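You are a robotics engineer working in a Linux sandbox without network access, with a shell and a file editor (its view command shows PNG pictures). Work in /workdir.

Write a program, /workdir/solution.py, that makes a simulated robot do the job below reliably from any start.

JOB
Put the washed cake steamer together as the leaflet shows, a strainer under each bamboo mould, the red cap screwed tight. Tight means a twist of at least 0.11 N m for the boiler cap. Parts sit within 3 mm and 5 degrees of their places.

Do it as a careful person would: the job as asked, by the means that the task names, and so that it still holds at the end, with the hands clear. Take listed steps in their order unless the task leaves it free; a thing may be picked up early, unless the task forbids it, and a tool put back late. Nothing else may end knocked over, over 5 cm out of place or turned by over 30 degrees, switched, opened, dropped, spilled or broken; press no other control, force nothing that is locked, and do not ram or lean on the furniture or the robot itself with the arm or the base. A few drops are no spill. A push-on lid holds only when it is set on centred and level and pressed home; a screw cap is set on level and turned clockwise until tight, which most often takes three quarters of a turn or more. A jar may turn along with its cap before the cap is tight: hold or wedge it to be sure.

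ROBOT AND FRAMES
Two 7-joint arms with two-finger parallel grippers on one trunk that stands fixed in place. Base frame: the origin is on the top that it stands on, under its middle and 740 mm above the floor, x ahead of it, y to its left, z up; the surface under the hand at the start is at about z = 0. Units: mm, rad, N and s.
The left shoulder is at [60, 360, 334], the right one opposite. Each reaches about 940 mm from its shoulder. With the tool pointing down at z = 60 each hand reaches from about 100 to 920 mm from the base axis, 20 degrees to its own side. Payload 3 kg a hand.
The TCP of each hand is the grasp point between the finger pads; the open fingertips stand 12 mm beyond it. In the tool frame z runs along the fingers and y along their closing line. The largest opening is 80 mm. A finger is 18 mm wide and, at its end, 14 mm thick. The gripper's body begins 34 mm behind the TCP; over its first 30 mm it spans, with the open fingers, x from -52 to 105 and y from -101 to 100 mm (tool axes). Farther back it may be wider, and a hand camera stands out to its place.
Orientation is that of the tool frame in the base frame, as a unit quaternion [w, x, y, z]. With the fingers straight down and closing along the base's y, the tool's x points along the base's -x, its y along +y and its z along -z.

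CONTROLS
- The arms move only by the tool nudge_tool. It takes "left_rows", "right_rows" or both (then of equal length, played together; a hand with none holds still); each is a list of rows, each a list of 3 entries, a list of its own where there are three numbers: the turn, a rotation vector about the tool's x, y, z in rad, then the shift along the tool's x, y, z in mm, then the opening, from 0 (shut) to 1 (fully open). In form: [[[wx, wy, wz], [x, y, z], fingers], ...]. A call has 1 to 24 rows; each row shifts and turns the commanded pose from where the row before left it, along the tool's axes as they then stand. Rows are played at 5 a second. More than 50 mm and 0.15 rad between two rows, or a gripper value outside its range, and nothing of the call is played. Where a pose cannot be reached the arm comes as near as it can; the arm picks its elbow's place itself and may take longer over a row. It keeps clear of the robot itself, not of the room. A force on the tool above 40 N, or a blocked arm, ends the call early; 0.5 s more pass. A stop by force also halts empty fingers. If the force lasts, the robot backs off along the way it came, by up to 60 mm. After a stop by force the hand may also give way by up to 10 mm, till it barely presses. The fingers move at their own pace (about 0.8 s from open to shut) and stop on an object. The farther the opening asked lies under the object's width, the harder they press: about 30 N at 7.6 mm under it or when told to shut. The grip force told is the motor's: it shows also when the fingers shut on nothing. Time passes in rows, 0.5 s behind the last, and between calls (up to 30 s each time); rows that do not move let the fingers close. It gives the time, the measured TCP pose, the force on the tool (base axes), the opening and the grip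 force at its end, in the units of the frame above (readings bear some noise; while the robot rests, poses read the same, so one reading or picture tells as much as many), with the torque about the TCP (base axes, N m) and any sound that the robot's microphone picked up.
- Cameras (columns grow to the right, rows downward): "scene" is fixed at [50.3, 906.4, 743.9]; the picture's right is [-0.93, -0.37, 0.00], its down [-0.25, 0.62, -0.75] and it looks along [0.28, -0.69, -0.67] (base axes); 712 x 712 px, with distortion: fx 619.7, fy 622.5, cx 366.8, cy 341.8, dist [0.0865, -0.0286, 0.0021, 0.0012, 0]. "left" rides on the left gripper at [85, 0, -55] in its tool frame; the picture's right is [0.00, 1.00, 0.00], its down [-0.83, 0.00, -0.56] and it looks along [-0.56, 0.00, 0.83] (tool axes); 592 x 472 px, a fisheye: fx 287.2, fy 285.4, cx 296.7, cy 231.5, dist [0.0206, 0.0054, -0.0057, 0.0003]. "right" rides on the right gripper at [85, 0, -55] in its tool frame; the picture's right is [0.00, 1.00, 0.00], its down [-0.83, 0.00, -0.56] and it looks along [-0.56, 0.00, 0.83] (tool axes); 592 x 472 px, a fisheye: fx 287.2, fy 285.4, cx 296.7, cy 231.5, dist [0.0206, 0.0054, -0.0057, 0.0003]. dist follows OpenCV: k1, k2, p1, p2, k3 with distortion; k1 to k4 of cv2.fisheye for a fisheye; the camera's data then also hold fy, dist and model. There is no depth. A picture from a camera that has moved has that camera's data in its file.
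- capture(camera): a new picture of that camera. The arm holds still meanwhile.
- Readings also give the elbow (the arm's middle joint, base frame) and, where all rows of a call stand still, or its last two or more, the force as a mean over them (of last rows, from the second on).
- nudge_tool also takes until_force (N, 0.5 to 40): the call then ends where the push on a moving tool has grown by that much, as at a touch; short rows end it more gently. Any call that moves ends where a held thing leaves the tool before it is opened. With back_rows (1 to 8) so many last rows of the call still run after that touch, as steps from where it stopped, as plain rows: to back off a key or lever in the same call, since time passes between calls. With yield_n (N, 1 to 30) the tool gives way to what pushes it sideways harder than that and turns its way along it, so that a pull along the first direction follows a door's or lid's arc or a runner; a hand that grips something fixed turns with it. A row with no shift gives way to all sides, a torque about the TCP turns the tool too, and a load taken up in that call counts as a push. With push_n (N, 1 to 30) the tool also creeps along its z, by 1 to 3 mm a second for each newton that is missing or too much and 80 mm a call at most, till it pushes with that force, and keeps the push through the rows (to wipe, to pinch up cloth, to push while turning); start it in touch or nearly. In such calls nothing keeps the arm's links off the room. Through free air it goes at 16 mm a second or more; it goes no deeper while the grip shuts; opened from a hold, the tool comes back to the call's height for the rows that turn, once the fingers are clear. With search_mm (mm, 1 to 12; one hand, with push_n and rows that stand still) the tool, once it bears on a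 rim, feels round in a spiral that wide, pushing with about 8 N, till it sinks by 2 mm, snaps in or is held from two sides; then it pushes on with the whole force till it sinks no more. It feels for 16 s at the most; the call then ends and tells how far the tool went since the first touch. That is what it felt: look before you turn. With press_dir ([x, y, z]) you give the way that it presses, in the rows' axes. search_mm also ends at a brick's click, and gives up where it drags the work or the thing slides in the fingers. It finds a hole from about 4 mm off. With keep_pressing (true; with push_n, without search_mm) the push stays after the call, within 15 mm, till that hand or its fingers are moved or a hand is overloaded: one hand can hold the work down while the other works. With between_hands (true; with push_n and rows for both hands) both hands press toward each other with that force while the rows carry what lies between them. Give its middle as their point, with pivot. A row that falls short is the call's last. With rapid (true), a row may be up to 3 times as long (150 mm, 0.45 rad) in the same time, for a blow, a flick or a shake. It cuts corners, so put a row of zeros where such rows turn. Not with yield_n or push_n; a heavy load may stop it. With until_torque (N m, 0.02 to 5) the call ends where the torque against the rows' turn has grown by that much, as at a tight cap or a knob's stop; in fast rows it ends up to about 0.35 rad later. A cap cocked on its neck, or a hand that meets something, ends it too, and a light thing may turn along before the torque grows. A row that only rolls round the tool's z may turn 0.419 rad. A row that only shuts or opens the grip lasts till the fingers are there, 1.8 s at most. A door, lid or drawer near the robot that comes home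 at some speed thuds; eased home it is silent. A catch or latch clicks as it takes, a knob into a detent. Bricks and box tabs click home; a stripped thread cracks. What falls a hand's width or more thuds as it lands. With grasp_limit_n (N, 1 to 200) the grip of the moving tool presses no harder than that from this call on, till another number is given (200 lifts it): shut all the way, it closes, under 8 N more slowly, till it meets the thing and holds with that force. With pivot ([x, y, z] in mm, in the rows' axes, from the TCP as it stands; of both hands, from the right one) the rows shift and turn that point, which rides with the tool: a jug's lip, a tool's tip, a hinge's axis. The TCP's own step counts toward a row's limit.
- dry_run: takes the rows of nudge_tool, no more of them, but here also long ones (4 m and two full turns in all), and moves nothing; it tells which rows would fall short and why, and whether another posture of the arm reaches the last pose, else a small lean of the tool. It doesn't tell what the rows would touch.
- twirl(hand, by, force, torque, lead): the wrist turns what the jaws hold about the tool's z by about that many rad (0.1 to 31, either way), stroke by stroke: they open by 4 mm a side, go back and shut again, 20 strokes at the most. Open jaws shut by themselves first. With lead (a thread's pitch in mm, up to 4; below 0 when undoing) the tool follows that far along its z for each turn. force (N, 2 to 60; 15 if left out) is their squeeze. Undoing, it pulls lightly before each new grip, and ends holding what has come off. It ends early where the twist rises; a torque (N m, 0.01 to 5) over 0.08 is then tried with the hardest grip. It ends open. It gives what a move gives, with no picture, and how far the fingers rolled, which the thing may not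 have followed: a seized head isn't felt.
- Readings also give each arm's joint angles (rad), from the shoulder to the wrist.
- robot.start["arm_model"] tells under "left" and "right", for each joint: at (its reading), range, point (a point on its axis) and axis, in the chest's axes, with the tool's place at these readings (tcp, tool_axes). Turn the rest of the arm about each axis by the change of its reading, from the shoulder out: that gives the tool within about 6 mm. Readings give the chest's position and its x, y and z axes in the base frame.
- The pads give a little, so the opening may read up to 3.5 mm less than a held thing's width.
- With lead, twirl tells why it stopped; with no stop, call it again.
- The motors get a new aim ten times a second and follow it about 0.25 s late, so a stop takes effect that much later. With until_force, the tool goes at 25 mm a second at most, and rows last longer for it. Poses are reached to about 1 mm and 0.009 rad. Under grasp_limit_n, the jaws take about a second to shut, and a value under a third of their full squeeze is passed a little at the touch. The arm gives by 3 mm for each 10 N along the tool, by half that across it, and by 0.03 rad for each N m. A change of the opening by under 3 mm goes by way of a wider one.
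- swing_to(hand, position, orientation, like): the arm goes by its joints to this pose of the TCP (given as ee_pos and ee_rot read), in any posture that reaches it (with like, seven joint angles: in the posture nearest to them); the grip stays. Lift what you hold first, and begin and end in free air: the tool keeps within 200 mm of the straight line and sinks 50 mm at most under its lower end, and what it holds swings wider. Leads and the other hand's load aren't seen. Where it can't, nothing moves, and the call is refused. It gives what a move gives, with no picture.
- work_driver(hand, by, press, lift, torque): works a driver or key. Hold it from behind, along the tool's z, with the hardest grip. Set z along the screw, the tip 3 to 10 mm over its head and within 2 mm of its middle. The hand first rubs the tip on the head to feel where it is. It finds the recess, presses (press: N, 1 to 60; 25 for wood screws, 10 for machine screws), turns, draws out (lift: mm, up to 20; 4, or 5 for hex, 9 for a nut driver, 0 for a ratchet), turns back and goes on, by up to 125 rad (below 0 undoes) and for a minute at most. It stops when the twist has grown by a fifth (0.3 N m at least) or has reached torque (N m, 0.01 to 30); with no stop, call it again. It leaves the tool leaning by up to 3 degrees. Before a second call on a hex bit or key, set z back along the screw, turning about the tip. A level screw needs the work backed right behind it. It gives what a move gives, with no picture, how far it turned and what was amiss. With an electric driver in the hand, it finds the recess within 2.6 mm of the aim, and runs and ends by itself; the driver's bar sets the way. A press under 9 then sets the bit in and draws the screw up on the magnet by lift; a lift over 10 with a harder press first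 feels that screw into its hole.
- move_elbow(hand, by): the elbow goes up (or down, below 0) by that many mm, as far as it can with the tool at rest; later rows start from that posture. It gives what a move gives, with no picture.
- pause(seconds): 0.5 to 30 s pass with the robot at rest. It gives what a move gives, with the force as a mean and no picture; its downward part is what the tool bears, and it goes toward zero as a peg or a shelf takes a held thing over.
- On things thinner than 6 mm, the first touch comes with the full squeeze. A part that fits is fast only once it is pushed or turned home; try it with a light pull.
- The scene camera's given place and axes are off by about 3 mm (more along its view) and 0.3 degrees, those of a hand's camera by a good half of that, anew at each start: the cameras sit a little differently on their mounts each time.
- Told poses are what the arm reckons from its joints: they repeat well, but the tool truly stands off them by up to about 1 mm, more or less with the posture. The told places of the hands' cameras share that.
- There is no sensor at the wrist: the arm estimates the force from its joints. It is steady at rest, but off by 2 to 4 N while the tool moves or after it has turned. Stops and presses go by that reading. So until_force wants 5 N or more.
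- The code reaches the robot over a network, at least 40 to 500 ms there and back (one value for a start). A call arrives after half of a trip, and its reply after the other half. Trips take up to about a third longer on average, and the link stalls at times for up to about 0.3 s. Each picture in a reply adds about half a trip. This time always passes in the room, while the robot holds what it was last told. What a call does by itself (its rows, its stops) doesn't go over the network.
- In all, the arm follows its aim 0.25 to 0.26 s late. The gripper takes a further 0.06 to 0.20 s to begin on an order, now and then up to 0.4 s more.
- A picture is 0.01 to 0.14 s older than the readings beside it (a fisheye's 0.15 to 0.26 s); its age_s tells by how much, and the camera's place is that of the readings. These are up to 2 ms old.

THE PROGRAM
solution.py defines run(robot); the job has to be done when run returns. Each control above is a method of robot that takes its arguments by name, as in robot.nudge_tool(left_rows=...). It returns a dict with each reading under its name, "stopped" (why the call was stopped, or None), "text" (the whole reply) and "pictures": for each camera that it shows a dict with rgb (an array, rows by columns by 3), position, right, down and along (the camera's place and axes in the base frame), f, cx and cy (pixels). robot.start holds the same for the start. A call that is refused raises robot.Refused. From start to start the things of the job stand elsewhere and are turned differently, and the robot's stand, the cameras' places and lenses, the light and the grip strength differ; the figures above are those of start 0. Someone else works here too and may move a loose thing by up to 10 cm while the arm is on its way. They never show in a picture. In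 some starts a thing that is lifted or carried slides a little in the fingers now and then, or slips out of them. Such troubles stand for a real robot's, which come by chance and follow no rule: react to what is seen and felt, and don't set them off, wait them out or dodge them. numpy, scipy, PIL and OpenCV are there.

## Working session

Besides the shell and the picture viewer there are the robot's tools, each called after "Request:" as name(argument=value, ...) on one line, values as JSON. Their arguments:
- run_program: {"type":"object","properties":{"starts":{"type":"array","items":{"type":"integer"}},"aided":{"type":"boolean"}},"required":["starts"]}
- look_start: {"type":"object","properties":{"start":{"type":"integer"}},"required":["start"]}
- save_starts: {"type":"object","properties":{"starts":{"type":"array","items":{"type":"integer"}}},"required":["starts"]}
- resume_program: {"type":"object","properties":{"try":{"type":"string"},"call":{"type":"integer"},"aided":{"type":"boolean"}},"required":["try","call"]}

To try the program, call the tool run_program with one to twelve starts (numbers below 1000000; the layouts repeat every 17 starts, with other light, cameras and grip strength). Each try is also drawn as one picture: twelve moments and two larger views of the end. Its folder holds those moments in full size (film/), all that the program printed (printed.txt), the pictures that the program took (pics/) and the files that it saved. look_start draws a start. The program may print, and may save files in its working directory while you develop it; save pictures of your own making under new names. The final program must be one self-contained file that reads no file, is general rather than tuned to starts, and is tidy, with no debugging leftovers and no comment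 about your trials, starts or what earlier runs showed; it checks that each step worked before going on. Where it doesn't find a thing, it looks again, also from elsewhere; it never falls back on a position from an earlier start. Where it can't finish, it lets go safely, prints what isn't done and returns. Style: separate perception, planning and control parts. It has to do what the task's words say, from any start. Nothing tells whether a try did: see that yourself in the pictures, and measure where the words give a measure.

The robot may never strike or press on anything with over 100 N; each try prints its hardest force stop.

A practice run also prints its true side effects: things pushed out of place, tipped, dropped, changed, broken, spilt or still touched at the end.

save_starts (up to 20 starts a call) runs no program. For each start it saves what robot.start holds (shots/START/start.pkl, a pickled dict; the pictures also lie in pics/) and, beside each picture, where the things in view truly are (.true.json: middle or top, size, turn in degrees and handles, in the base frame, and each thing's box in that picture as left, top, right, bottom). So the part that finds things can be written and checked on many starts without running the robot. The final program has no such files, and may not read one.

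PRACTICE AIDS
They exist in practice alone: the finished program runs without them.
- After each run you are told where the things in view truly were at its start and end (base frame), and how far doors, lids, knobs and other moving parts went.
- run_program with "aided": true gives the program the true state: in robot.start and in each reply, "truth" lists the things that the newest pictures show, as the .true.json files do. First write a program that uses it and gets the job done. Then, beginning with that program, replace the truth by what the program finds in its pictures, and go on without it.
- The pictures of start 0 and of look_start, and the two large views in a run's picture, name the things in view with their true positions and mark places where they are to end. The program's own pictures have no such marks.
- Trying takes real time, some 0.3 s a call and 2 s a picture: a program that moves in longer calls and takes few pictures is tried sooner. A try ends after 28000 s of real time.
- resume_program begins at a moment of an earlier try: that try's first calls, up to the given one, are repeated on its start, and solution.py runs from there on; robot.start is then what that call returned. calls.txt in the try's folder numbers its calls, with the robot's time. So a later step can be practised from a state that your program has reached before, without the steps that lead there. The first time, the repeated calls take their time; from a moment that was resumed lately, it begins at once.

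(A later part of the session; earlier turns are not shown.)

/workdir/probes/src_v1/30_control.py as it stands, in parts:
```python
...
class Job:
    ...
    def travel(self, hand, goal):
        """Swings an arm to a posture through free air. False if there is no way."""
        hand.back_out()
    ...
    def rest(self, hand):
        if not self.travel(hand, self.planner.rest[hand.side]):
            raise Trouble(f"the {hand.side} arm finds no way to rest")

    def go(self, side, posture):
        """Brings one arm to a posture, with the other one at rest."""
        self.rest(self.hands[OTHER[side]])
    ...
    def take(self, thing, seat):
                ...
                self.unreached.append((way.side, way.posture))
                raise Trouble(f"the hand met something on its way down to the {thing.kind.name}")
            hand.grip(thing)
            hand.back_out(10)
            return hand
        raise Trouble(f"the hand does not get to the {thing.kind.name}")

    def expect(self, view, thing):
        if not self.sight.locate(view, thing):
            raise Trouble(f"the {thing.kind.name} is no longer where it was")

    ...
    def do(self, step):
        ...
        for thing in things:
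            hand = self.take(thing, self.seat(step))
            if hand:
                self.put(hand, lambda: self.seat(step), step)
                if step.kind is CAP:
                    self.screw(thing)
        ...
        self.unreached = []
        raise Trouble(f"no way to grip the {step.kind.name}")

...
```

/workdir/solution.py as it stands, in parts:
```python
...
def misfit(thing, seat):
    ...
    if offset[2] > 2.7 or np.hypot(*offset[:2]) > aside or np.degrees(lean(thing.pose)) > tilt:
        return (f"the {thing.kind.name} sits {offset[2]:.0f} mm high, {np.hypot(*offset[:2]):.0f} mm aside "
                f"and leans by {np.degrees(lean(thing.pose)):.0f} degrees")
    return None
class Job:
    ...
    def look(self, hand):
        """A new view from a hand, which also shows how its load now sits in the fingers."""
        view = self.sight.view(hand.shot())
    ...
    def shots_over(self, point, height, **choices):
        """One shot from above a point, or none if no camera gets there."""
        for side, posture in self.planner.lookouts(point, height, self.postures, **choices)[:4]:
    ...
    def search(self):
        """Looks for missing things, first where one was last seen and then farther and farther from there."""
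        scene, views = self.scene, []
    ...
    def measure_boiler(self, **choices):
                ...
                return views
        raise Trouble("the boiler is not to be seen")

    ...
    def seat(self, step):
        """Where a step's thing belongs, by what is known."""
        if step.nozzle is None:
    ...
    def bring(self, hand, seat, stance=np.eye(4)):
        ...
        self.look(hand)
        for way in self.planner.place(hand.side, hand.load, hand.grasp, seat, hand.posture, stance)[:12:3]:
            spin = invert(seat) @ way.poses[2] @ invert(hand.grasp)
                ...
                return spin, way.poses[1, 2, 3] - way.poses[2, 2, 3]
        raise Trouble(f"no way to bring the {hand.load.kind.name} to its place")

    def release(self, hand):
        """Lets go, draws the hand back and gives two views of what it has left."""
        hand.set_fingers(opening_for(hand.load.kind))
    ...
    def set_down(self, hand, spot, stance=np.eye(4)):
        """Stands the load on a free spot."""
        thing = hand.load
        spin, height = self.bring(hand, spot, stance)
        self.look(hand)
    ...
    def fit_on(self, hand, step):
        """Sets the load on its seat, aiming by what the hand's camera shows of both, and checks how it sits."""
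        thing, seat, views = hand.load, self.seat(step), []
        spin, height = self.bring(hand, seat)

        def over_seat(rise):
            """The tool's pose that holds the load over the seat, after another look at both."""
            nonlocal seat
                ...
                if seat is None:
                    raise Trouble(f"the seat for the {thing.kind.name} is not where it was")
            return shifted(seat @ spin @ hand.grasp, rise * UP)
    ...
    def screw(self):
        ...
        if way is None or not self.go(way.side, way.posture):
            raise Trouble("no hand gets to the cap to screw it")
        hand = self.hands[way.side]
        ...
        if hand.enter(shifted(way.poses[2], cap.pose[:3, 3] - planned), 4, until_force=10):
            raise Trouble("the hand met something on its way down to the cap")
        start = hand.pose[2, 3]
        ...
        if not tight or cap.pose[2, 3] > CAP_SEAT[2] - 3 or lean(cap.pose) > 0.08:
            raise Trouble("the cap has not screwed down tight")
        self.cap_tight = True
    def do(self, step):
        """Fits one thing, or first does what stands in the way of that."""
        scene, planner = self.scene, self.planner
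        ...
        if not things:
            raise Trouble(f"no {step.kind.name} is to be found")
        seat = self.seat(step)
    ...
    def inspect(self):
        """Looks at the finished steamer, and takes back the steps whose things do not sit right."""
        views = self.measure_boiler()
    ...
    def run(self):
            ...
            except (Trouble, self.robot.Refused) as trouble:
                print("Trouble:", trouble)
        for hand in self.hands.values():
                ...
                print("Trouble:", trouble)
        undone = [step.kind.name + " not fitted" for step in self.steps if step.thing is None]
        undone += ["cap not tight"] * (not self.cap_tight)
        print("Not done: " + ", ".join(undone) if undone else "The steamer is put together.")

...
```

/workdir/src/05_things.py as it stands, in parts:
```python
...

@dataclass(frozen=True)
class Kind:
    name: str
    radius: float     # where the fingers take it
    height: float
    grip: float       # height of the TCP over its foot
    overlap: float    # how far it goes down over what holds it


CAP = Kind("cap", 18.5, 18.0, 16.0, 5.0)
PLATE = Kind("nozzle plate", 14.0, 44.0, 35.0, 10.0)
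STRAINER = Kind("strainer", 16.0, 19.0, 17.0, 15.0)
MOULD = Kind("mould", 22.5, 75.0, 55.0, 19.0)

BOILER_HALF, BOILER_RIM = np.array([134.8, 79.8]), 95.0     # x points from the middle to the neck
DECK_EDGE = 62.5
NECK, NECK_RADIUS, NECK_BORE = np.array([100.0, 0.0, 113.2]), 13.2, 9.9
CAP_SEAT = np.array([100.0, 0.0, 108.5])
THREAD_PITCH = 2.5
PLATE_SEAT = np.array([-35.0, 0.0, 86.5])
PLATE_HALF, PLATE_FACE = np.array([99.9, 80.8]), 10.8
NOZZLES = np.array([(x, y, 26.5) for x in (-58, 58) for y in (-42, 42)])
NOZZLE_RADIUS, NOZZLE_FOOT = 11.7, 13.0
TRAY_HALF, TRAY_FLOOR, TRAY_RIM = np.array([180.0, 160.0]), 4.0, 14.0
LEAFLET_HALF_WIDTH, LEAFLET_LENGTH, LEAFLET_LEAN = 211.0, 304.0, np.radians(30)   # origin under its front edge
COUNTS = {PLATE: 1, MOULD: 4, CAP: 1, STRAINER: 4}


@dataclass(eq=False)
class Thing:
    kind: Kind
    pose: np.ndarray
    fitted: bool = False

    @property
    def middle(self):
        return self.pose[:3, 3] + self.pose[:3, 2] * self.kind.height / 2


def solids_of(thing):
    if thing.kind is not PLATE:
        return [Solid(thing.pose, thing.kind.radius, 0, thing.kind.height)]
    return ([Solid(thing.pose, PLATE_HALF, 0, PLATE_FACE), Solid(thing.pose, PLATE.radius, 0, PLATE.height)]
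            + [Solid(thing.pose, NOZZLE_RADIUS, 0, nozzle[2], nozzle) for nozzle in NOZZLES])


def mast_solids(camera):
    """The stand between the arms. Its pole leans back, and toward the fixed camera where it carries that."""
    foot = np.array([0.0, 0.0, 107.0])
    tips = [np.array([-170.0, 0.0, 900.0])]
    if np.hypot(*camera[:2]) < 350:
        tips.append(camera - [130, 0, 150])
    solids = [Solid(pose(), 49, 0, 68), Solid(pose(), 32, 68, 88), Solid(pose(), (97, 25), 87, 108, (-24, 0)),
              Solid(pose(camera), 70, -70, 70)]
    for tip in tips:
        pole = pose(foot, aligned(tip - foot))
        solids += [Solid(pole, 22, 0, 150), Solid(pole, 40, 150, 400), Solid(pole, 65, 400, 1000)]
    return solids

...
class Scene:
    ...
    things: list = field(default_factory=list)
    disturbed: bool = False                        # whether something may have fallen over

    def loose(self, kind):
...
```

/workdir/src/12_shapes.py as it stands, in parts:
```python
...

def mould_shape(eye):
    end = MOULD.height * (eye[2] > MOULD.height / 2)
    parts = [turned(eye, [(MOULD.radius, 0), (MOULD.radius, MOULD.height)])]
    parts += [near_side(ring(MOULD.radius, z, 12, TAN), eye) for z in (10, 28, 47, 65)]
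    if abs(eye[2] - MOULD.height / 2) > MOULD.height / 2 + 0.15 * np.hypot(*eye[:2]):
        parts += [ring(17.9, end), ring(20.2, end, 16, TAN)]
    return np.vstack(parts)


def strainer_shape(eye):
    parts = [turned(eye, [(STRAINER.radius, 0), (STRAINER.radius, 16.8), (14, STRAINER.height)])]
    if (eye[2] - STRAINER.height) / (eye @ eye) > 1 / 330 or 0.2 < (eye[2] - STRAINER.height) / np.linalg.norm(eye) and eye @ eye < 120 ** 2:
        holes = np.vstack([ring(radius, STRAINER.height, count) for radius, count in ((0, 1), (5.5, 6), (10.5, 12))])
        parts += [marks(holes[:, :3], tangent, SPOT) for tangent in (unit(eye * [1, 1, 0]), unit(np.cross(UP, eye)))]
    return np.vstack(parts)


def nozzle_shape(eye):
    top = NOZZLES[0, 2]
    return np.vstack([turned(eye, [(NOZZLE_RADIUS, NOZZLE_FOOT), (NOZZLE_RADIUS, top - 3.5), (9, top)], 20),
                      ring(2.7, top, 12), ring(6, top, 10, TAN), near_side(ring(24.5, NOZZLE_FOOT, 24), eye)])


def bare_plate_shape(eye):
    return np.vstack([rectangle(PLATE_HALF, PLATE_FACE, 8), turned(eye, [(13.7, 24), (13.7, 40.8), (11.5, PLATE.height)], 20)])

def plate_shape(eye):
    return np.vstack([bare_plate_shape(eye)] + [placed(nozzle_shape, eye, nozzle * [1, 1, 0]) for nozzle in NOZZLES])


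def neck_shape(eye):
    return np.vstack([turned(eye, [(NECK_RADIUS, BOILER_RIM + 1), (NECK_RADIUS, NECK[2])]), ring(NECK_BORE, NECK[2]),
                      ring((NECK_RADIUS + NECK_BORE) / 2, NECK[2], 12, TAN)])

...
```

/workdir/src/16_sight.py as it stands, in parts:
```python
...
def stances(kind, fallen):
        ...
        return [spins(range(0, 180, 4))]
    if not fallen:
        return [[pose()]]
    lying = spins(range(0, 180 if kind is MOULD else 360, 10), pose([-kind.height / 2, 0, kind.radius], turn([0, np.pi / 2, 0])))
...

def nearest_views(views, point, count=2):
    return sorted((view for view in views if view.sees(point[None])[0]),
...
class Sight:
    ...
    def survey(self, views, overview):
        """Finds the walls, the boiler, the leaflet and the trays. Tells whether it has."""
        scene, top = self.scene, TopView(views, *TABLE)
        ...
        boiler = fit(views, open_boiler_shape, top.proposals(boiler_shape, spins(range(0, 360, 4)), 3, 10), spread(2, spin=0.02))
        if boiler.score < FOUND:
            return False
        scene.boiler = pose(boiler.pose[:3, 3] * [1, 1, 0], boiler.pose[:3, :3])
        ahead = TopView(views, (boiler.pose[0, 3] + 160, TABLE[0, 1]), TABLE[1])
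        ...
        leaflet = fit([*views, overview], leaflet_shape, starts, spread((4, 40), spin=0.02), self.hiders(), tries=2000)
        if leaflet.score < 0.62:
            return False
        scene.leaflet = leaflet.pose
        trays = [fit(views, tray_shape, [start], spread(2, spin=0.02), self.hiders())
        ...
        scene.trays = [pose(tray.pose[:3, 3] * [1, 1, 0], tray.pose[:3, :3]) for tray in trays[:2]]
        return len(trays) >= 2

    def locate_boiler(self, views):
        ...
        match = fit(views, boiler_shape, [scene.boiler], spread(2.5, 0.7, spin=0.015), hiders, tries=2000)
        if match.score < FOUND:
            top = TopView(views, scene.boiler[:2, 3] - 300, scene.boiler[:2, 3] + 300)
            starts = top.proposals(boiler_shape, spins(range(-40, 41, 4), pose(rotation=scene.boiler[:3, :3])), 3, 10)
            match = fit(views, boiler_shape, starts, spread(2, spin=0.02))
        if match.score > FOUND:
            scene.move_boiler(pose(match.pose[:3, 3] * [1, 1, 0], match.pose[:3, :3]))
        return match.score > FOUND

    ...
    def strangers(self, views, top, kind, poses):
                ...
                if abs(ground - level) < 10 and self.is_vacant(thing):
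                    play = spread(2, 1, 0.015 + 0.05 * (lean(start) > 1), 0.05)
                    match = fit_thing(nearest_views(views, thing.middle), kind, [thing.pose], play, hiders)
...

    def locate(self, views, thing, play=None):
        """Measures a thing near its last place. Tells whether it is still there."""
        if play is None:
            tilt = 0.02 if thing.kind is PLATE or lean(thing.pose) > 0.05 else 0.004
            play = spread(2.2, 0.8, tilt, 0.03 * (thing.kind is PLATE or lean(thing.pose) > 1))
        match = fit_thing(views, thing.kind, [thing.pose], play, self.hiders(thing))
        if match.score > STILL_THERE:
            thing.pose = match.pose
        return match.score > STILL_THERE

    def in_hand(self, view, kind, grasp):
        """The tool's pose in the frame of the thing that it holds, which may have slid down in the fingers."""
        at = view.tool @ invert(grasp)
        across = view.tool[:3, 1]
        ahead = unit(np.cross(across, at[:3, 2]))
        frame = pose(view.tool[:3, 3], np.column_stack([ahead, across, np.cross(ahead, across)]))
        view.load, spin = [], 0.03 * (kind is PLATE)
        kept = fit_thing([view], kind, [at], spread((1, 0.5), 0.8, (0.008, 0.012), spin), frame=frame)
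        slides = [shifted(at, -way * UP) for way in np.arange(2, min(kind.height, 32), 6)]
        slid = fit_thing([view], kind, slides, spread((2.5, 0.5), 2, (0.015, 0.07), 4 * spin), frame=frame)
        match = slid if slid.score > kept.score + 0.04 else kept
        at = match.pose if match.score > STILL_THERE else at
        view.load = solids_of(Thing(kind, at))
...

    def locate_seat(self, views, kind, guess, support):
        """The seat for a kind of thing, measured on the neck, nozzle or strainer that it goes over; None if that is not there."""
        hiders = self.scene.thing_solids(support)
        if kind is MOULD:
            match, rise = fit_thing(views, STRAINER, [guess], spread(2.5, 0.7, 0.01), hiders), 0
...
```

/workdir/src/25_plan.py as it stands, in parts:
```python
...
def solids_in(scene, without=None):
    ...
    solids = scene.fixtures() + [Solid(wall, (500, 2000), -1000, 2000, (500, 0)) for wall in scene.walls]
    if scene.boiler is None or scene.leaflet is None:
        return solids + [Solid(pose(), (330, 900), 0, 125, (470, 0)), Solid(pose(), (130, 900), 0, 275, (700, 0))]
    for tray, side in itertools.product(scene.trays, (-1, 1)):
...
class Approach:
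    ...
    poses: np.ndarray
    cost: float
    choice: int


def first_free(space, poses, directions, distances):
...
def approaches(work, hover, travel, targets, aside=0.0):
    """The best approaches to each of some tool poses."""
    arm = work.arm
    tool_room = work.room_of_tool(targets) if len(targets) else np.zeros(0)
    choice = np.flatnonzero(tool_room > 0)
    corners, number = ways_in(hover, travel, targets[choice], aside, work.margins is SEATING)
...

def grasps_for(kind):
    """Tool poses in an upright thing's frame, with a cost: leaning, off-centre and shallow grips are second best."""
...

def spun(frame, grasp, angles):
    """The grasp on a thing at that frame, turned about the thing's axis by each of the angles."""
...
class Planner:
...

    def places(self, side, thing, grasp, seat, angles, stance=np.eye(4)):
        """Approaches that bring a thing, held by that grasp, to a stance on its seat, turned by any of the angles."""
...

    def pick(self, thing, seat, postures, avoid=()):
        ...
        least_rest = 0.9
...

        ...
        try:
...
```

View /workdir/my/a.png

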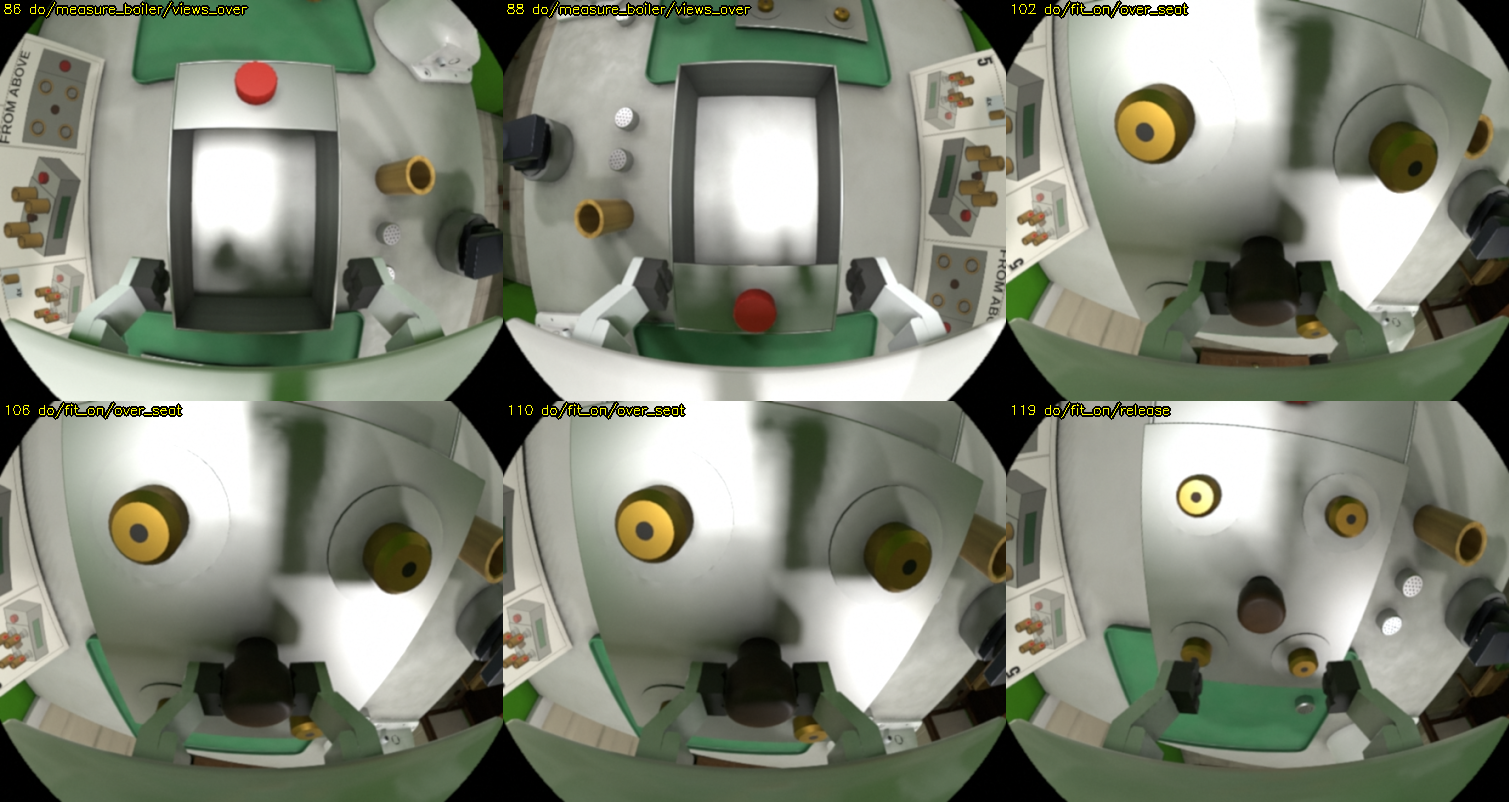

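```bash
cd /workdir && cat layouts.py; python3 layouts.py | cut -c1-330 | head -20; cat fake.py | head -120; cat dev/aided.py
```

```text
import json,glob,numpy as np
def layout(s):
    out=[]
    for f in sorted(glob.glob(f'/workdir/shots/{s}/pics/*.true.json')):
        for t in json.load(open(f))['things']:
            if not any(o['name']==t['name'] and np.allclose(o['centre'],t['centre'],atol=3) for o in out): out.append(t)
    return out
if __name__=='__main__':
    import pickle
    for s in range(17):
        L=layout(s); st=pickle.load(open(f'shots/{s}/start.pkl','rb'))
        def f(n,y=False): return ' '.join('(%d,%d%s%s)'%(t['centre'][0],t['centre'][1],'' if t['foot_top_z'][0] else '_',' y%d'%t['yaw'] if y else '') for t in L if n in t['name'])
        print(s,'B',f('steamer boiler'),'L',f('leaflet',1),'P',f('plate',1),'C',f('cap'),'\n   S',f('strainer'),'M',f('bamboo'),'\n   T',f('tray',1),'| hands',st['left_ee_pos'],st['right_ee_pos'],'scene',np.round(st['pictures']['scene']['position']), st['chest position'], st['arm_model']['left']['point'][0])
0 B (335,25_) L (653,35_ y-94) P (415,401 y-165) C (178,-85_) 
   S (195,354) (222,593_) (363,208) M (486,-223) (348,-402) (273,-397) (246,-196) 
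   T (355,-295_ y-90) | hands [558.5, 43.2, 360.7] [392.8, -398.6, 285.1] scene [ 50. 906. 744.] [-0.1, -0.0, 334.1] [60.0, 360.0, 0.0]
1 B (335,25_) L (670,46_ y-87) P (406,365 y-72) C (485,-55_) 
   S (205,404) (166,125_) (139,21_) (491,137_) M (242,-303) (389,-435) (489,72_) (305,-414) 
   T (348,-306_ y-89) | hands [665.6, 44.7, 305.4] [417.6, -309.5, 353.1] scene [ -31.  -13. 1079.] [0.2, 0.1, 333.8] [60.0, 360.0, 0.0]
2 B (335,-75_) L (670,-87_ y-91) P (409,249 y177) C (201,-175_) 
   S (228,209) (149,-24_) (154,35_) M (447,-533) (385,-438) (144,-100_) (238,-417) 
   T (339,-406_ y-87) | hands [482.0, -49.5, 378.3] [329.4, -426.1, 326.2] scene [115. 666. 772.] [-0.1, -0.1, 334.0] [60.0, 360.0, 0.0]
3 B (335,25_) L (645,72_ y-89) P (348,392 y173) C (407,-422) 
   S (180,117_) (268,285) (450,228) (280,560_) M (346,-200) (493,-387) (169,-43_) (303,-345) 
   T (355,-295_ y-90) | hands [483.7, 41.6, 375.2] [437.2, -426.3, 347.3] scene [ -65.  -70. 1171.] [-0.0, -0.0, 333.9] [60.0, 360.0, 0.0]
4 B (335,25_) L (638,30_ y-89) P (376,348 y-171) C (327,-268) 
   S (300,206) (216,349) (175,413) (189,-57_) M (282,-437) (395,-383) (379,-177) (199,-234) 
   T (326,-307_ y-93) | hands [570.7, 5.4, 280.7] [331.8, -353.9, 363.7] scene [ -36.  -62. 1100.] [-0.1, 0.0, 334.0] [60.0, 360.0, 0.0]
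5 B (335,25_) L (670,45_ y-91) P (411,352 y-90) C (309,-319) 
   S (189,464) (203,368) (212,262) (154,6_) M (475,4_) (467,-412) (323,-228) (204,-257) 
   T (323,-320_ y-94) | hands [670.2, 151.4, 272.7] [454.4, -363.2, 330.8] scene [150. 856. 667.] [-0.1, 0.1, 333.9] [60.0, 360.0, 0.0]
6 B (335,25_) L (657,-24_ y-85) P (420,345 y-90) C (202,-247) 
   S (316,552_) (152,115_) (196,372) (282,397) M (491,-33_) (275,-355) (460,-269) (384,-382) 
"""A kinematic stand-in for the robot, to test the control flow with the truth-backed Sight."""
import build,pickle,sys,time,copy,numpy as np
from layouts import layout
S=build.load(['/workdir/dev/aided.py']); globals().update({k:v for k,v in S.__dict__.items() if not k.startswith('__')})
class Fake:
    class Refused(Exception): pass
    def __init__(s,n):
        s.start=pickle.load(open(f'shots/{n}/start.pkl','rb')); st=s.start
        s.arms={h:Arm(h,st['arm_model'][h],np.array(st['chest position'])) for h in OTHER}
        s.q={h:s.arms[h].from_reading(st[h+'_joint angles']) for h in OTHER}; s.w={h:80.0 for h in OTHER}
        s.aim={h:s.arms[h].tool_pose(s.q[h]) for h in OTHER}
        s.T=layout(n); s.held={h:None for h in OTHER}; s.calls=0; s.pics=0; s.turned=0
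        by=[t for t in s.T if 'steamer boiler' in t['name']][0]['centre'][1]
        if sum('tray' in t['name'] for t in s.T)<2: s.T.append(dict(name='nozzle tray',centre=[350,by+320,7],yaw=-90,tilt=0))
        for t in s.T:
            if t['name'] in KINDS: t['P']=pose([*t['centre'][:2],t['foot_top_z'][0]],turn_z(np.radians(t['yaw'])))
        while sum('strainer' in t['name'] for t in s.T)<4: s.T.append(dict(name='steam strainer',P=pose([470,by+150,0])))
        for h in OTHER: st.update(s.reply())
        for p in st['pictures'].values(): p['truth']=s.truth()
    def truth(s):
        out=[]
        for t in s.T:
            t=dict(t)
            if 'P' in t:
                P=t.pop('P'); k=KINDS[t['name']]; t.update(centre=list(P[:3,3]+P[:3,2]*k.height/2),yaw=np.degrees(heading(P)),tilt=round(np.degrees(lean(P))),foot_top_z=[P[2,3],P[2,3]+k.height])
            out.append(t)
        return out
    def reply(s,stopped=None,**more):
        r=dict(stopped=stopped,text=stopped or '',**more); s.calls+=1
        for h in OTHER:
            T=s.arms[h].tool_pose(s.q[h]); x,y,z,w=Rotation.from_matrix(T[:3,:3]).as_quat()
            r.update({h+'_ee_pos':T[:3,3],h+'_ee_rot':[w,x,y,z],h+'_joint angles':s.arms[h].to_reading(s.q[h]),h+'_width':s.w[h]})
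            if s.held[h]: s.held[h][0]['P']=T@s.held[h][1]
        return r
    def swing_to(s,hand,position,orientation,like):
        s.q[hand]=s.arms[hand].from_reading(like); s.aim[hand]=s.arms[hand].tool_pose(s.q[hand]); return s.reply()
    def dry_run(s,**kw): return dict(text='every row is in reach')
    def floor(s,t):
        P=t['P'][:3,3]; k=KINDS[t['name']]; B=[u for u in s.T if 'steamer boiler' in u['name']][0]['centre']
        if abs(P[0]-B[0])<80 and abs(P[1]-B[1])<135: return {CAP:109,PLATE:86.5}.get(k,99.5)
        return 4
    def nudge_tool(s,until_force=None,**kw):
        h='left' if 'left_rows' in kw else 'right'; rows=kw[h+'_rows']; assert 1<=len(rows)<=24
        for r in rows:
            assert np.linalg.norm(r[1])<=50 and np.linalg.norm(r[0])<=0.15 and 0<=r[2]<=1,r
            s.aim[h]=s.aim[h]@pose(r[1],turn(r[0])); s.q[h]=s.arms[h].track(s.q[h],[s.aim[h]]*2)[0][-1]; T=s.arms[h].tool_pose(s.q[h])
            if r[2]>0.1: s.held[h]=None; s.w[h]=r[2]*80
            elif not s.held[h]:
                near=[t for t in s.T if 'P' in t and np.linalg.norm(t['P'][:3,3]+KINDS[t['name']].grip*UP-T[:3,3])<12]
                s.w[h]=2*KINDS[near[0]['name']].radius-1 if near else 0
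                if near: s.held[h]=(near[0],invert(T)@near[0]['P'])
            s.reply(); s.calls-=1
            if until_force and s.held[h] and s.held[h][0]['P'][2,3]<s.floor(s.held[h][0])+1.2: s.aim[h]=T; return s.reply('the force on the tool changed by as much as was asked')
        return s.reply()
    def twirl(s,hand,by,**kw):
        r=min(by,max(14-s.turned,0.03)); s.turned+=r; return s.reply('the twist at the wrist rose to the torque asked for' if r<by else None,**{'fingers rolled':r})
    def capture(s,camera):
        s.pics+=1; p=dict(s.start['pictures'][camera],truth=s.truth())
        if camera in OTHER: p['position']=carry(s.arms[camera].tool_pose(s.q[camera]),HAND_CAMERA)[0]
        return dict(pictures={camera:p})
if __name__=='__main__':
    import builtins
    S.print=lambda *a,**k: None if str(a[0]).startswith(('  ','touch','twirl','trays')) else builtins.print('   ',*a)
    for n in map(int,sys.argv[1:]):
        f=Fake(n); t0=time.time(); job=Job(f); job.run()
        print(n,'done',[int(st.thing is not None) for st in job.steps],'calls',f.calls,'pics',f.pics,'%.0fs'%(time.time()-t0),flush=True)


# ---------------------------------------------------------------- aided stand-in for perception
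KINDS = {"boiler cap": CAP, "nozzle plate": PLATE, "steam strainer": STRAINER, "bamboo mould": MOULD}
def true_pose(t, kind):
    return pose([t["centre"][0], t["centre"][1], t["centre"][2] - kind.height / 2 if t["tilt"] else t["foot_top_z"][0]], turn_z(np.radians(t["yaw"])))
class Sight:
    def __init__(self, scene): self.scene, self.pending = scene, []
    def view(self, picture, side, width):
        v = View(picture, side, width); v.truth = picture["truth"]; return v
    def survey(self, views):
        sc = self.scene
        for v in views:
            for t in v.truth:
                c, y = t["centre"], np.radians(t["yaw"])
                if "steamer boiler" in t["name"]: sc.boiler = pose([c[0], c[1], 0], turn_z(y))
                elif "leaflet" in t["name"]: sc.leaflet = pose([c[0], c[1], 0], turn_z(y + np.pi / 2)) @ pose([-96.5, 0, 0])
                elif "tray" in t["name"] and not any(abs(T[1, 3] - c[1]) < 50 for T in sc.trays): sc.trays.append(pose([c[0], c[1], 0], turn_z(y + np.pi / 2)))
        sc.walls = [pose([0, sc.boiler[1, 3] - 560, 0], turn_z(-np.pi / 2)), pose([790, 0, 0])]
        for v in views: self.take_in(v, None)
        print("trays", [T[:2, 3] for T in sc.trays], "things", [(t.kind.name, t.pose[:3, 3]) for t in sc.things])
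    def take_in(self, view, load):
        for t in view.truth:
            if "steamer boiler" in t["name"] and self.scene.boiler is not None:
                B = pose([t["centre"][0], t["centre"][1], 0], turn_z(np.radians(t["yaw"])))
                if np.abs(B - self.scene.boiler).max() > 0.01: print("    BOILER now", t["centre"], t["yaw"])
                self.scene.boiler = B
            kind = KINDS.get(t["name"])
            if kind is None: continue
            P = true_pose(t, kind)
            if load is not None and load.kind is kind and np.linalg.norm(P[:3, 3] + kind.grip * UP - view.position) < 125:
                print("    held", t["centre"], t["yaw"], t["tilt"], t["foot_top_z"]); continue
            same = [x for x in self.scene.things if x.kind is kind and x is not load]
            near = min(same, key=lambda x: np.linalg.norm(x.pose[:3, 3] - P[:3, 3]), default=None)
            total = len([x for x in self.scene.things if x.kind is kind])
            if near is not None and np.linalg.norm(near.pose[:3, 3] - P[:3, 3]) < 25: near.pose = P
            elif total < (1 if kind in (CAP, PLATE) else 4): self.scene.things.append(Thing(kind, P))
            else:
                seen = [true_pose(u, kind)[:3, 3] for u in view.truth if u["name"] == t["name"]]
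                gone = [x for x in same if not x.fitted and all(np.linalg.norm(x.pose[:3, 3] - s) > 25 for s in seen)]
                if gone:
                    x = min(gone, key=lambda x: np.linalg.norm(x.pose[:3, 3] - P[:3, 3]))
                    print("    MOVED", kind.name, x.pose[:3, 3], "->", t["centre"], t["tilt"]); x.pose = P
            if t["tilt"] > 2: print("    TILT", t)
            for x in same:
                if np.linalg.norm(x.pose[:3, 3] - P[:3, 3]) < 1: x.tilted = t["tilt"] > 10
    def locate(self, view, thing):
        for t in view.truth:
            if KINDS.get(t["name"]) is thing.kind and np.linalg.norm(true_pose(t, thing.kind)[:3, 3] - thing.pose[:3, 3]) < 25:
                print("    at", t["name"], t["centre"], t["yaw"], t["tilt"], t["foot_top_z"]); return True
        return False
    def grasp(self, view, thing, grasp, tool):
        guess = tool @ invert(grasp)
        for t in view.truth:
            if KINDS.get(t["name"]) is thing.kind:
                P = true_pose(t, thing.kind)
                if np.linalg.norm(P[:3, 3] - guess[:3, 3]) < 30:
                    d = tool[:3, :3].T @ (P[:3, 3] - guess[:3, 3]); print("    in hand off by", d, "tilt", t["tilt"])
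                    if thing.kind is PLATE: return invert(P) @ tool
                    if np.linalg.norm(d) > 2: return invert(shifted(guess, P[:3, 3] - guess[:3, 3])) @ tool
        return grasp
    def locate_seat(self, view, step, steps): pass
    def locate_boiler(self, views): pass
```

```bash
cd /workdir && cp -r src probes/src_v2 && cat > ed.py <<'E'
def sub(f,a,b):
    f='/workdir/src/'+f; s=open(f).read(); assert s.count(a)==1,(f,a,s.count(a)); open(f,'w').write(s.replace(a,b))
def cut(f,a,b,new):
    """replace from the start of a up to the start of b"""
    f='/workdir/src/'+f; s=open(f).read(); assert s.count(a)==1,(f,a,s.count(a)); i=s.index(a); j=s.index(b,i+1) if b else len(s); open(f,'w').write(s[:i]+new+s[j:])
E
python3 - <<'E'
from ed import *
# ---- things
sub('05_things.py','''        return self.pose[:3, 3] + self.pose[:3, 2] * self.kind.height / 2

''','''        return self.pose[:3, 3] + self.pose[:3, 2] * self.kind.height / 2

    @property
    def quarters(self):
        """0 if it is upright, 1 if it lies on its side, 2 if it is upside down."""
        return round(lean(self.pose) / (np.pi / 2))


def tipped(kind, angle):
    """The pose of a round thing that is tipped about y by an angle and rests on the origin, its middle over it."""
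    rotation = turn([0, angle, 0])
    height = abs(np.cos(angle)) * kind.height / 2 + abs(np.sin(angle)) * kind.radius
    return pose(height * UP - rotation[:, 2] * kind.height / 2, rotation)


def settled(thing, ground):
    """The pose in which a thing comes to rest on level ground."""
    axis = thing.pose[:3, 2]
    direction = np.arctan2(axis[1], axis[0]) if thing.quarters == 1 else heading(thing.pose)
    return pose([*thing.middle[:2], ground], turn_z(direction)) @ tipped(thing.kind, thing.quarters * np.pi / 2)

''')
sub('05_things.py','''    disturbed: bool = False                        # whether something may have fallen over
''','''    surveyed: bool = False
    disturbed: bool = False                        # whether something may have fallen over
''')
# ---- shapes
cut('12_shapes.py','def mould_shape(eye):','def nozzle_shape','''def mould_shape(eye):
    end = MOULD.height * (eye[2] > MOULD.height / 2)
    steepness = (abs(eye[2] - MOULD.height / 2) - MOULD.height / 2) / (np.hypot(*eye[:2]) + 1e-9)
    parts = [turned(eye, [(MOULD.radius, 0), (MOULD.radius, MOULD.height)])]
    parts += [near_side(ring(MOULD.radius, z, 12, TAN), eye) for z in (10, 28, 47, 65)]
    parts += [ring(17.9, end)] * int(steepness > 0.15) + [ring(20.2, end, 16, TAN)] * int(steepness > 0.9)
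    return np.vstack(parts)


def strainer_shape(eye):
    parts = [turned(eye, [(STRAINER.radius, 0), (STRAINER.radius, 16.8), (14, STRAINER.height)])]
    distance = np.linalg.norm(eye)
    steepness = (eye[2] - STRAINER.height) / distance
    holes_show = steepness > distance / 330 or (steepness > 0.2 and distance < 120)
    if holes_show:
        holes = np.vstack([ring(radius, STRAINER.height, count) for radius, count in ((0, 1), (5.5, 6), (10.5, 12))])
        parts += [marks(holes[:, :3], tangent, SPOT) for tangent in (unit(eye * [1, 1, 0]), unit(np.cross(UP, eye)))]
    return np.vstack(parts)


''')
cut('12_shapes.py','def bare_plate_shape','def neck_shape','''def plate_shape(eye):
    knob = turned(eye, [(13.7, 24), (13.7, 40.8), (11.5, PLATE.height)], 20)
    nozzles = [placed(nozzle_shape, eye, nozzle * [1, 1, 0]) for nozzle in NOZZLES]
    return np.vstack([rectangle(PLATE_HALF, PLATE_FACE, 8), knob, *nozzles])


''')
# ---- sight
cut('16_sight.py','    if not fallen:\n','def nearest_views','''    lying = spins(range(0, 180 if kind is MOULD else 360, 10), tipped(kind, np.pi / 2))
    return [[pose()], lying, [tipped(kind, np.pi)]][:1 if not fallen else 2 if kind is MOULD else 3]


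''')
sub('16_sight.py','''        """Finds the walls, the boiler, the leaflet and the trays. Tells whether it has."""''','''        """Finds the walls, the boiler, the leaflet and the trays, as far as the views show them."""''')
sub('16_sight.py','''        if boiler.score < FOUND:
            return False
''','''        if boiler.score < FOUND:
            return
''')
sub('16_sight.py','''        if leaflet.score < 0.62:
            return False
''','''        if leaflet.score < 0.62:
            return
''')
sub('16_sight.py','''        return len(trays) >= 2
''','')
sub('16_sight.py','''        match = slid if slid.score > kept.score + 0.04 else kept
''','''        match = slid if slid.edges > kept.edges + 0.04 else kept
''')
sub('16_sight.py','''    def locate_seat(self, views, kind, guess, support):
        """The seat for a kind of thing, measured on the neck, nozzle or strainer that it goes over; None if that is not there."""
        hiders = self.scene.thing_solids(support)
''','''    def locate_seat(self, views, thing, guess, support):
        """The seat for a held thing, measured on the neck, nozzle or strainer that it goes over; None if that is not there."""
        kind, hiders = thing.kind, self.scene.thing_solids(thing, support)
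''')
sub('16_sight.py','''        if play is None:
            tilt = 0.02 if thing.kind is PLATE or lean(thing.pose) > 0.05 else 0.004
            play = spread(2.2, 0.8, tilt, 0.03 * (thing.kind is PLATE or lean(thing.pose) > 1))
        match = fit_thing(views, thing.kind, [thing.pose], play, self.hiders(thing))
        if match.score > STILL_THERE:
            thing.pose = match.pose
        return match.score > STILL_THERE
''','''        if play is None:
            tilt = 0.02 if thing.kind is PLATE or lean(thing.pose) > 0.05 else 0.004
            play = spread(2.2, 0.8, tilt, 0.03 * (thing.kind is PLATE or thing.quarters == 1))
        match = fit_thing(views, thing.kind, [thing.pose], play, self.hiders(thing))
        if match.score > least:
            thing.pose = match.pose
        return match.score > least

    def locate_plate(self, views, plate):
        """Measures the fitted plate, and with it the boiler. Tells whether it has."""
        seen = Thing(PLATE, plate.pose)
        match = fit_thing(views, PLATE, [seen.pose], spread(2.5, 0.8, 0.004, 0.015), self.scene.thing_solids(plate))
        if match.score > STILL_THERE:
            seen.pose = match.pose
            self.scene.move_boiler(settled(seen, 0) @ invert(settled(plate, 0)) @ self.scene.boiler)
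        return match.score > STILL_THERE
''')
sub('16_sight.py','def locate(self, views, thing, play=None):','def locate(self, views, thing, play=None, least=STILL_THERE):')
sub('16_sight.py','0.015 + 0.05 * (lean(start) > 1), 0.05)','0.015 + 0.05 * (thing.quarters == 1), 0.05)')
# ---- planner
sub('25_plan.py','    if scene.boiler is None or scene.leaflet is None:\n','    if not scene.surveyed:\n')
cut('25_plan.py','def grasps_for(kind):','def spun(','''@dataclass
class Grip:
    grasp: np.ndarray       # the tool's pose in the thing's frame
    cost: float
    spins: np.ndarray       # the turns about the thing's axis with which it may be used
    stance: np.ndarray      # the thing's pose over its seat when it is let go


def upright_grips(kind):
    """Leaning, off-centre and shallow grips are second best."""
    if kind is PLATE:
        styles = itertools.product((0, 10, -10, 20, 30), [0], [0])
    else:
        styles = itertools.product((0, 8, -8, 16, -16, -23, -29, 24, 32, 39, 46, 51), (0, -5, 5), (0, 4))
    return [Grip(pose([ahead, 0, kind.grip + higher], downward(0, np.radians(pitch))),
                 max(0.035 * pitch, -0.05 * pitch) + 0.14 * abs(ahead) + 0.15 * higher, YAWS, pose())
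            for pitch, ahead, higher in styles]


def righting_grips(thing):
    """Grips that turn a fallen thing by about a quarter, as the hand leans one way to take it and the other to let go."""
    kind, lying = thing.kind, thing.quarters == 1
    fallen, grips = tipped(kind, thing.quarters * np.pi / 2), []
    level = invert(thing.pose) @ settled(thing, 0)
    spin = turn_z(heading(level) * lying)
    for first, second in itertools.permutations((-48, -42, -29, -23, -16, 39, 46, 51, 61, 69), 2):
        angle = abs(first - second)
        if (80 if kind is MOULD else 68) <= angle <= 90:
            rotation = spin @ fallen[:3, :3].T @ downward(np.pi * (second > first), np.radians(first))
            grasp = pose([0, 0, kind.grip if lying else kind.height - kind.grip], rotation)
            stance = tipped(kind, thing.quarters * np.pi / 2 - np.radians(angle)) @ pose(rotation=spin.T)
            grips.append(Grip(grasp, 0.05 * (90 - angle) + 0.03 * abs(first + second), YAWS[:1] if lying else YAWS, stance))
    return grips


''')
cut('25_plan.py','    def pick(self, thing, seat','    def place(self','''    def pick(self, thing, seat, postures, avoid=()):
        """The best approach to grip a thing such that the same arm can then set it on the seat; None if none."""
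        width, best, best_cost = opening_for(thing.kind), None, np.inf
        work = {side: self.space(side, width, WORK, thing) for side in self.arms}
        grips = sorted(righting_grips(thing) if thing.quarters else upright_grips(thing.kind), key=lambda grip: grip.cost)
        least_rest = 0.9        # what any approach costs besides its grip and its tightness
        for grip, side in itertools.product(grips, self.arms):
            if grip.cost + tightness(Space.AMPLE) + least_rest > best_cost:
                break
            targets = spun(thing.pose, grip.grasp, grip.spins)
            room = work[side].room_of_tool(targets)
            worth = np.flatnonzero((room > 0) & (grip.cost + tightness(room) + least_rest < best_cost))
            picks = approaches(*self.spaces(side, WORK, thing, grip.grasp), targets[worth])
            picks = [way for way in picks if grip.cost + way.cost < best_cost
                     and not any(side == s and effort(way.posture, q) < 0.4 for s, q in avoid)]
            angles = YAWS if thing.kind is PLATE else YAWS[::2]
            places = picks and self.places(side, thing, grip.grasp, seat, angles, grip.stance)
            if not places:
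                continue
            starts, ends = (np.array([way.posture for way in ways]) for ways in (picks, places))
            onward = 0.2 * effort(starts[:, None], ends[None]) + 0.4 * np.array([way.cost for way in places])
            if thing.kind is PLATE:
                mismatch = YAWS[[worth[way.choice] for way in picks], None] - YAWS[[way.choice for way in places]]
                onward[np.abs(wrap(mismatch, np.pi)) > 0.01] = np.inf
            cost = grip.cost + np.array([way.cost for way in picks]) + 0.12 * effort(starts, postures[side])
            cost += onward.min(1) - 0.4
            if cost.min() < best_cost:
                best, best_cost = replace(picks[cost.argmin()], stance=grip.stance), cost.min()
        return best

''')
sub('25_plan.py','''    cost: float
    choice: int
''','''    cost: float
    choice: int                     # the number of its target
    stance: np.ndarray = None       # of a grip: how the thing is to stand when it is let go
''')
sub('25_plan.py','''    arm = work.arm
    tool_room = work.room_of_tool(targets) if len(targets) else np.zeros(0)
''','''    if not len(targets):
        return []
    arm, tool_room = work.arm, work.room_of_tool(targets)
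''')
sub('25_plan.py','def places(self, side, thing, grasp, seat, angles, stance=np.eye(4)):','def places(self, side, thing, grasp, seat, angles, stance):')
sub('25_plan.py','''                    if other is not thing and not other.fitted and other.kind is not PLATE}''','''                    if other is not thing and not other.fitted and other.kind is not PLATE}''')
E
sed -n '/^def spun/,/^class Planner/p' src/25_plan.py
```

```text
def spun(frame, grasp, angles):
    """The grasp on a thing at that frame, turned about the thing's axis by each of the angles."""
    return frame @ np.array(spins(np.degrees(angles), grasp))


class Planner:
```

```bash
cd /workdir && cat > src/35_job.py <<'E'


# ======================================================================================
# Control: the job
# ======================================================================================

TIGHT = 0.22            # N m, twice what the cap needs
MOST_TROUBLES = 25
MOST_SETBACKS = 6       # troubles in a row with no thing fitted between them


@dataclass(eq=False)
class Step:
    kind: Kind
    support: "Step" = None      # the step whose thing this one's goes on
    nozzle: np.ndarray = None
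    thing: Thing = None


def misfit(thing, seat):
    """Why a thing does not sit on its seat; None if it does. Once it is down and level, the seat centres it."""
    offset = thing.pose[:3, 3] - seat[:3, 3]
    aside, tilt = (6, 1.8) if thing.kind is PLATE else (4.5, 4.5)
    if offset[2] > 2.7 or np.hypot(*offset[:2]) > aside or np.degrees(lean(thing.pose)) > tilt:
        return (f"the {thing.kind.name} sits {offset[2]:.0f} mm high, {np.hypot(*offset[:2]):.0f} mm aside "
                f"and leans by {np.degrees(lean(thing.pose)):.0f} degrees")
    return None


class Job:
    def __init__(self, robot):
        self.robot = robot
        self.hands = {side: Hand(robot, side) for side in OTHER}
        arms = {side: hand.arm for side, hand in self.hands.items()}
        pictures = robot.start["pictures"]
        self.scene = Scene(np.array(pictures["scene"]["position"], float), [arm.shoulder for arm in arms.values()],
                           walls=walls_beyond(np.vstack([bulk(hand.arm, hand.posture) for hand in self.hands.values()])))
        self.sight, self.planner = Sight(self.scene), Planner(self.scene, arms)
        self.first_shots = [hand.shot(pictures[side]) for side, hand in self.hands.items()]
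        self.cap, self.plate = Step(CAP), Step(PLATE)
        strainers = [Step(STRAINER, self.plate, nozzle) for nozzle in NOZZLES]
        self.steps = [self.cap, self.plate, *strainers, *(Step(MOULD, step, step.nozzle) for step in strainers)]
        self.cap_tight = False
        self.unreached = []         # arms and postures that did not work for a grip
        self.lost = None            # the thing that last went missing, as it was last known
        self.plate_spot = None      # where the plate was taken from

    # ---- getting about

    @property
    def postures(self):
        return {side: hand.posture for side, hand in self.hands.items()}

    def travel(self, hand, goal):
        """Swings an arm to a posture through free air. False if there is no way."""
        hand.back_out()
        margins = TRAVEL
        for _ in range(5):
            if hand.stands_in(goal):
                return True
            load, grasp = (hand.load, hand.grasp) if hand.load else (None, None)
            space = self.planner.space(hand.side, hand.width, margins, load, grasp, self.hands[OTHER[hand.side]].posture)
            level = load and lean(load.pose) < 0.3
            way = find_way(space, hand.posture, goal, self.planner.rng, grasp[2, :3] if level else None,
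                           0.35 if level and load.kind is PLATE else 0.7)
            if way is None:
                return False
            try:
                for posture in way:
                    hand.swing(posture)
                    if not hand.stands_in(posture):
                        break
                else:
                    return True
            except self.robot.Refused:
                margins = replace(margins, robot=margins.robot + 20)
        return False

    def rest(self, hand):
        if not self.travel(hand, self.planner.rest[hand.side]):
            raise Trouble(f"the {hand.side} arm finds no way to rest")

    def go(self, side, posture):
        """Brings one arm to a posture, with the other one at rest."""
        self.rest(self.hands[OTHER[side]])
        return self.travel(self.hands[side], posture)

    # ---- looking

    def look(self, hand):
        """A new view from a hand, which also shows how its load now sits in the fingers."""
        view = self.sight.view(hand.shot())
        if hand.load:
            hand.grasp = self.sight.in_hand(view, hand.load.kind, hand.grasp)
            hand.load.pose = hand.pose @ invert(hand.grasp)
        return view

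    def shots_over(self, point, height, **choices):
        """One shot from above a point, or none if no camera gets there."""
        for side, posture in self.planner.lookouts(point, height, self.postures, **choices)[:4]:
            if self.go(side, posture):
                return [self.hands[side].shot()]
        return []

    def views_over(self, point, height, **choices):
        return [self.sight.view(shot) for shot in self.shots_over(point, height, **choices)]

    def survey(self):
        """Looks over the whole table, row by row till the furniture is known."""
        scene, shots = self.scene, list(self.first_shots)
        for hand in self.hands.values():
            hand.move(shifted(hand.pose, 70 * UP * (hand.pose[2, 3] < 450)))
        for x, yaws in ((310, [np.pi / 2, -np.pi / 2]), (390, [0]), (230, [0])):
            for y in (560, 340, 120, -100, -300):
                shots += self.shots_over([x, y], 360, sides=["left" if y > 0 else "right"], yaws=yaws)
            for side in self.hands:
                self.sight.calibrate(side, [shot for shot in shots if shot.side == side][:5])
            views = [self.sight.view(shot) for shot in shots]
            self.sight.survey(views, View(self.robot.start["pictures"]["scene"]))
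            if scene.leaflet is not None and len(scene.trays) == 2:
                break
        if scene.leaflet is None:
            raise Trouble("the boiler and the leaflet are not both to be seen")
        if scene.walls[0][1, 3] < -560:
            views += self.views_over([310, scene.walls[0][1, 3] + 210], 360)
        self.sight.take_stock(views, TABLE[0], (scene.leaflet[0, 3] + 120, TABLE[1, 1]))
        scene.surveyed = True

    def search(self):
        """Looks for missing things, first where one was last seen and then farther and farther from there."""
        scene, views, known = self.scene, [], list(self.scene.things)
        around = scene.boiler[:2, 3] if self.lost is None else self.lost.middle[:2]
        grid = list(itertools.product((140, 300, 460), np.arange(scene.walls[0][1, 3] + 150, 650, 190)))
        for point in [around, around + (60, 0), *sorted(grid, key=lambda point: np.linalg.norm(point - around))]:
            if not any(scene.missing(kind) for kind in COUNTS):
                break
            height = scene.ground(np.append(point, 0)) + 270
            seen = self.views_over(point, height) or self.views_over(np.clip(point, (200, -500), (430, 600)), 360)
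            if seen:
                views = views[-3:] + seen
                self.check_seats(seen)
                self.sight.take_stock(views, seen[0].position[:2] - 260, seen[0].position[:2] + 260)
        for thing in scene.loose(MOULD):
            if thing not in known and thing.quarters == 1 and self.lost:
                thing.pose = foot_toward(thing, self.lost.middle - 100 * self.lost.pose[:3, 2])

    def check_seats(self, views):
        """Enters the missing things that have come down on a free seat."""
        for step in self.steps:
            if step.thing is None and (step.support is None or step.support.thing) and self.scene.missing(step.kind):
                thing = self.sight.find_on_seat(views, step.kind, self.seat(step))
                if thing and not misfit(thing, self.seat(step)):
                    thing.fitted, step.thing = True, thing

    def lose(self, thing):
        self.scene.things.remove(thing)
        self.lost = thing
        for step in self.steps:
            if step.thing is thing:
                step.thing = None

    def expect(self, views, thing, play=None):
        if not self.sight.locate(views, thing, play):
            self.scene.disturbed |= self.scene.on_boiler(thing.middle) or thing.quarters > 0
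            self.lose(thing)
            raise Trouble(f"the {thing.kind.name} is no longer where it was")

    def measure_boiler(self, **choices):
        """Looks at the boiler from two opposite sides, so that the camera's errors cancel. Gives the views."""
        plate = self.plate.thing
        for first in (np.pi / 2, 0, np.pi / 4):
            views = [view for yaw in (first, first - np.pi)
                     for view in self.views_over(self.scene.boiler[:3, 3], 310, yaws=[yaw], **choices)]
            if views and (plate and self.sight.locate_plate(views, plate) or self.sight.locate_boiler(views)):
                return views
        raise Trouble("the boiler is not to be seen")

    # ---- picking and placing

    def seat(self, step):
        """Where a step's thing belongs, by what is known."""
        if step.nozzle is None:
            return self.scene.boiler @ pose(CAP_SEAT if step.kind is CAP else PLATE_SEAT)
        return pose(carry(self.plate.thing.pose, [*step.nozzle[:2], NOZZLE_FOOT])[0])

    def take(self, thing, seat):
        """Grips a thing so that it can be set on that seat, and lifts it. Gives the approach; None if there is none."""
        for _ in range(7):
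            way, planned = self.planner.pick(thing, seat, self.postures, self.unreached), thing.pose
            if way is None:
                return None
            hand, width = self.hands[way.side], opening_for(thing.kind)
            hand.back_out()
            hand.set_fingers(width)
            if not self.go(way.side, way.posture):
                self.unreached.append((way.side, way.posture))
                continue
            views = [self.look(hand)]
            self.expect(views, thing)
            self.sight.take_stock(views, thing.middle[:2] - 150, thing.middle[:2] + 150)
            moved = (thing.pose - planned)[:3, 3]
            _, above, down = shifted(way.poses, moved)
            if np.linalg.norm(moved) > 15:
                continue
            if not self.planner.can_follow(way.side, hand.posture, [above, down], width, thing) or not hand.reaches([above, down]):
                self.unreached += [(way.side, way.posture)] * int(np.linalg.norm(moved) < 1.5)
                continue
            rise, planned = (above - down)[:3, 3], thing.pose
            top = max(solid.centre[2] + solid.extent[2] for solid in solids_of(thing))
            hand.enter(above)
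            hand.enter(shifted(down, rise * min((top + 24 - down[2, 3]) / rise[2], 1)))
            self.expect([self.look(hand)], thing)
            moved = (thing.pose - planned)[:3, 3]
            if np.linalg.norm(moved) > 4:
                continue
            if hand.move(shifted(down, moved), 4, until_force=10):
                self.unreached.append((way.side, way.posture))
                raise Trouble(f"the hand met something on its way down to the {thing.kind.name}")
            hand.grip(thing)
            hand.back_out(10)
            return way
        raise Trouble(f"the hand does not get to the {thing.kind.name}")

    def bring(self, hand, seat, stance):
        """Carries the load to where its way down to the seat begins. Gives its pose on the seat and that way's height."""
        self.look(hand)
        for way in self.planner.place(hand.side, hand.load, hand.grasp, seat, hand.posture, stance)[:12:3]:
            on_seat = invert(seat) @ way.poses[2] @ invert(hand.grasp)
            if self.go(hand.side, way.posture):
                return on_seat, way.poses[1, 2, 3] - way.poses[2, 2, 3]
        raise Trouble(f"no way to bring the {hand.load.kind.name} to its place")

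    def release(self, hand):
        """Lets go, draws the hand back and gives two views of what it has left."""
        hand.set_fingers(opening_for(hand.load.kind))
        hand.move(shifted(hand.aim, (hand.way_out.pop()[2, 3] - hand.aim[2, 3]) * UP))
        views = [self.look(hand)]
        hand.back_out()
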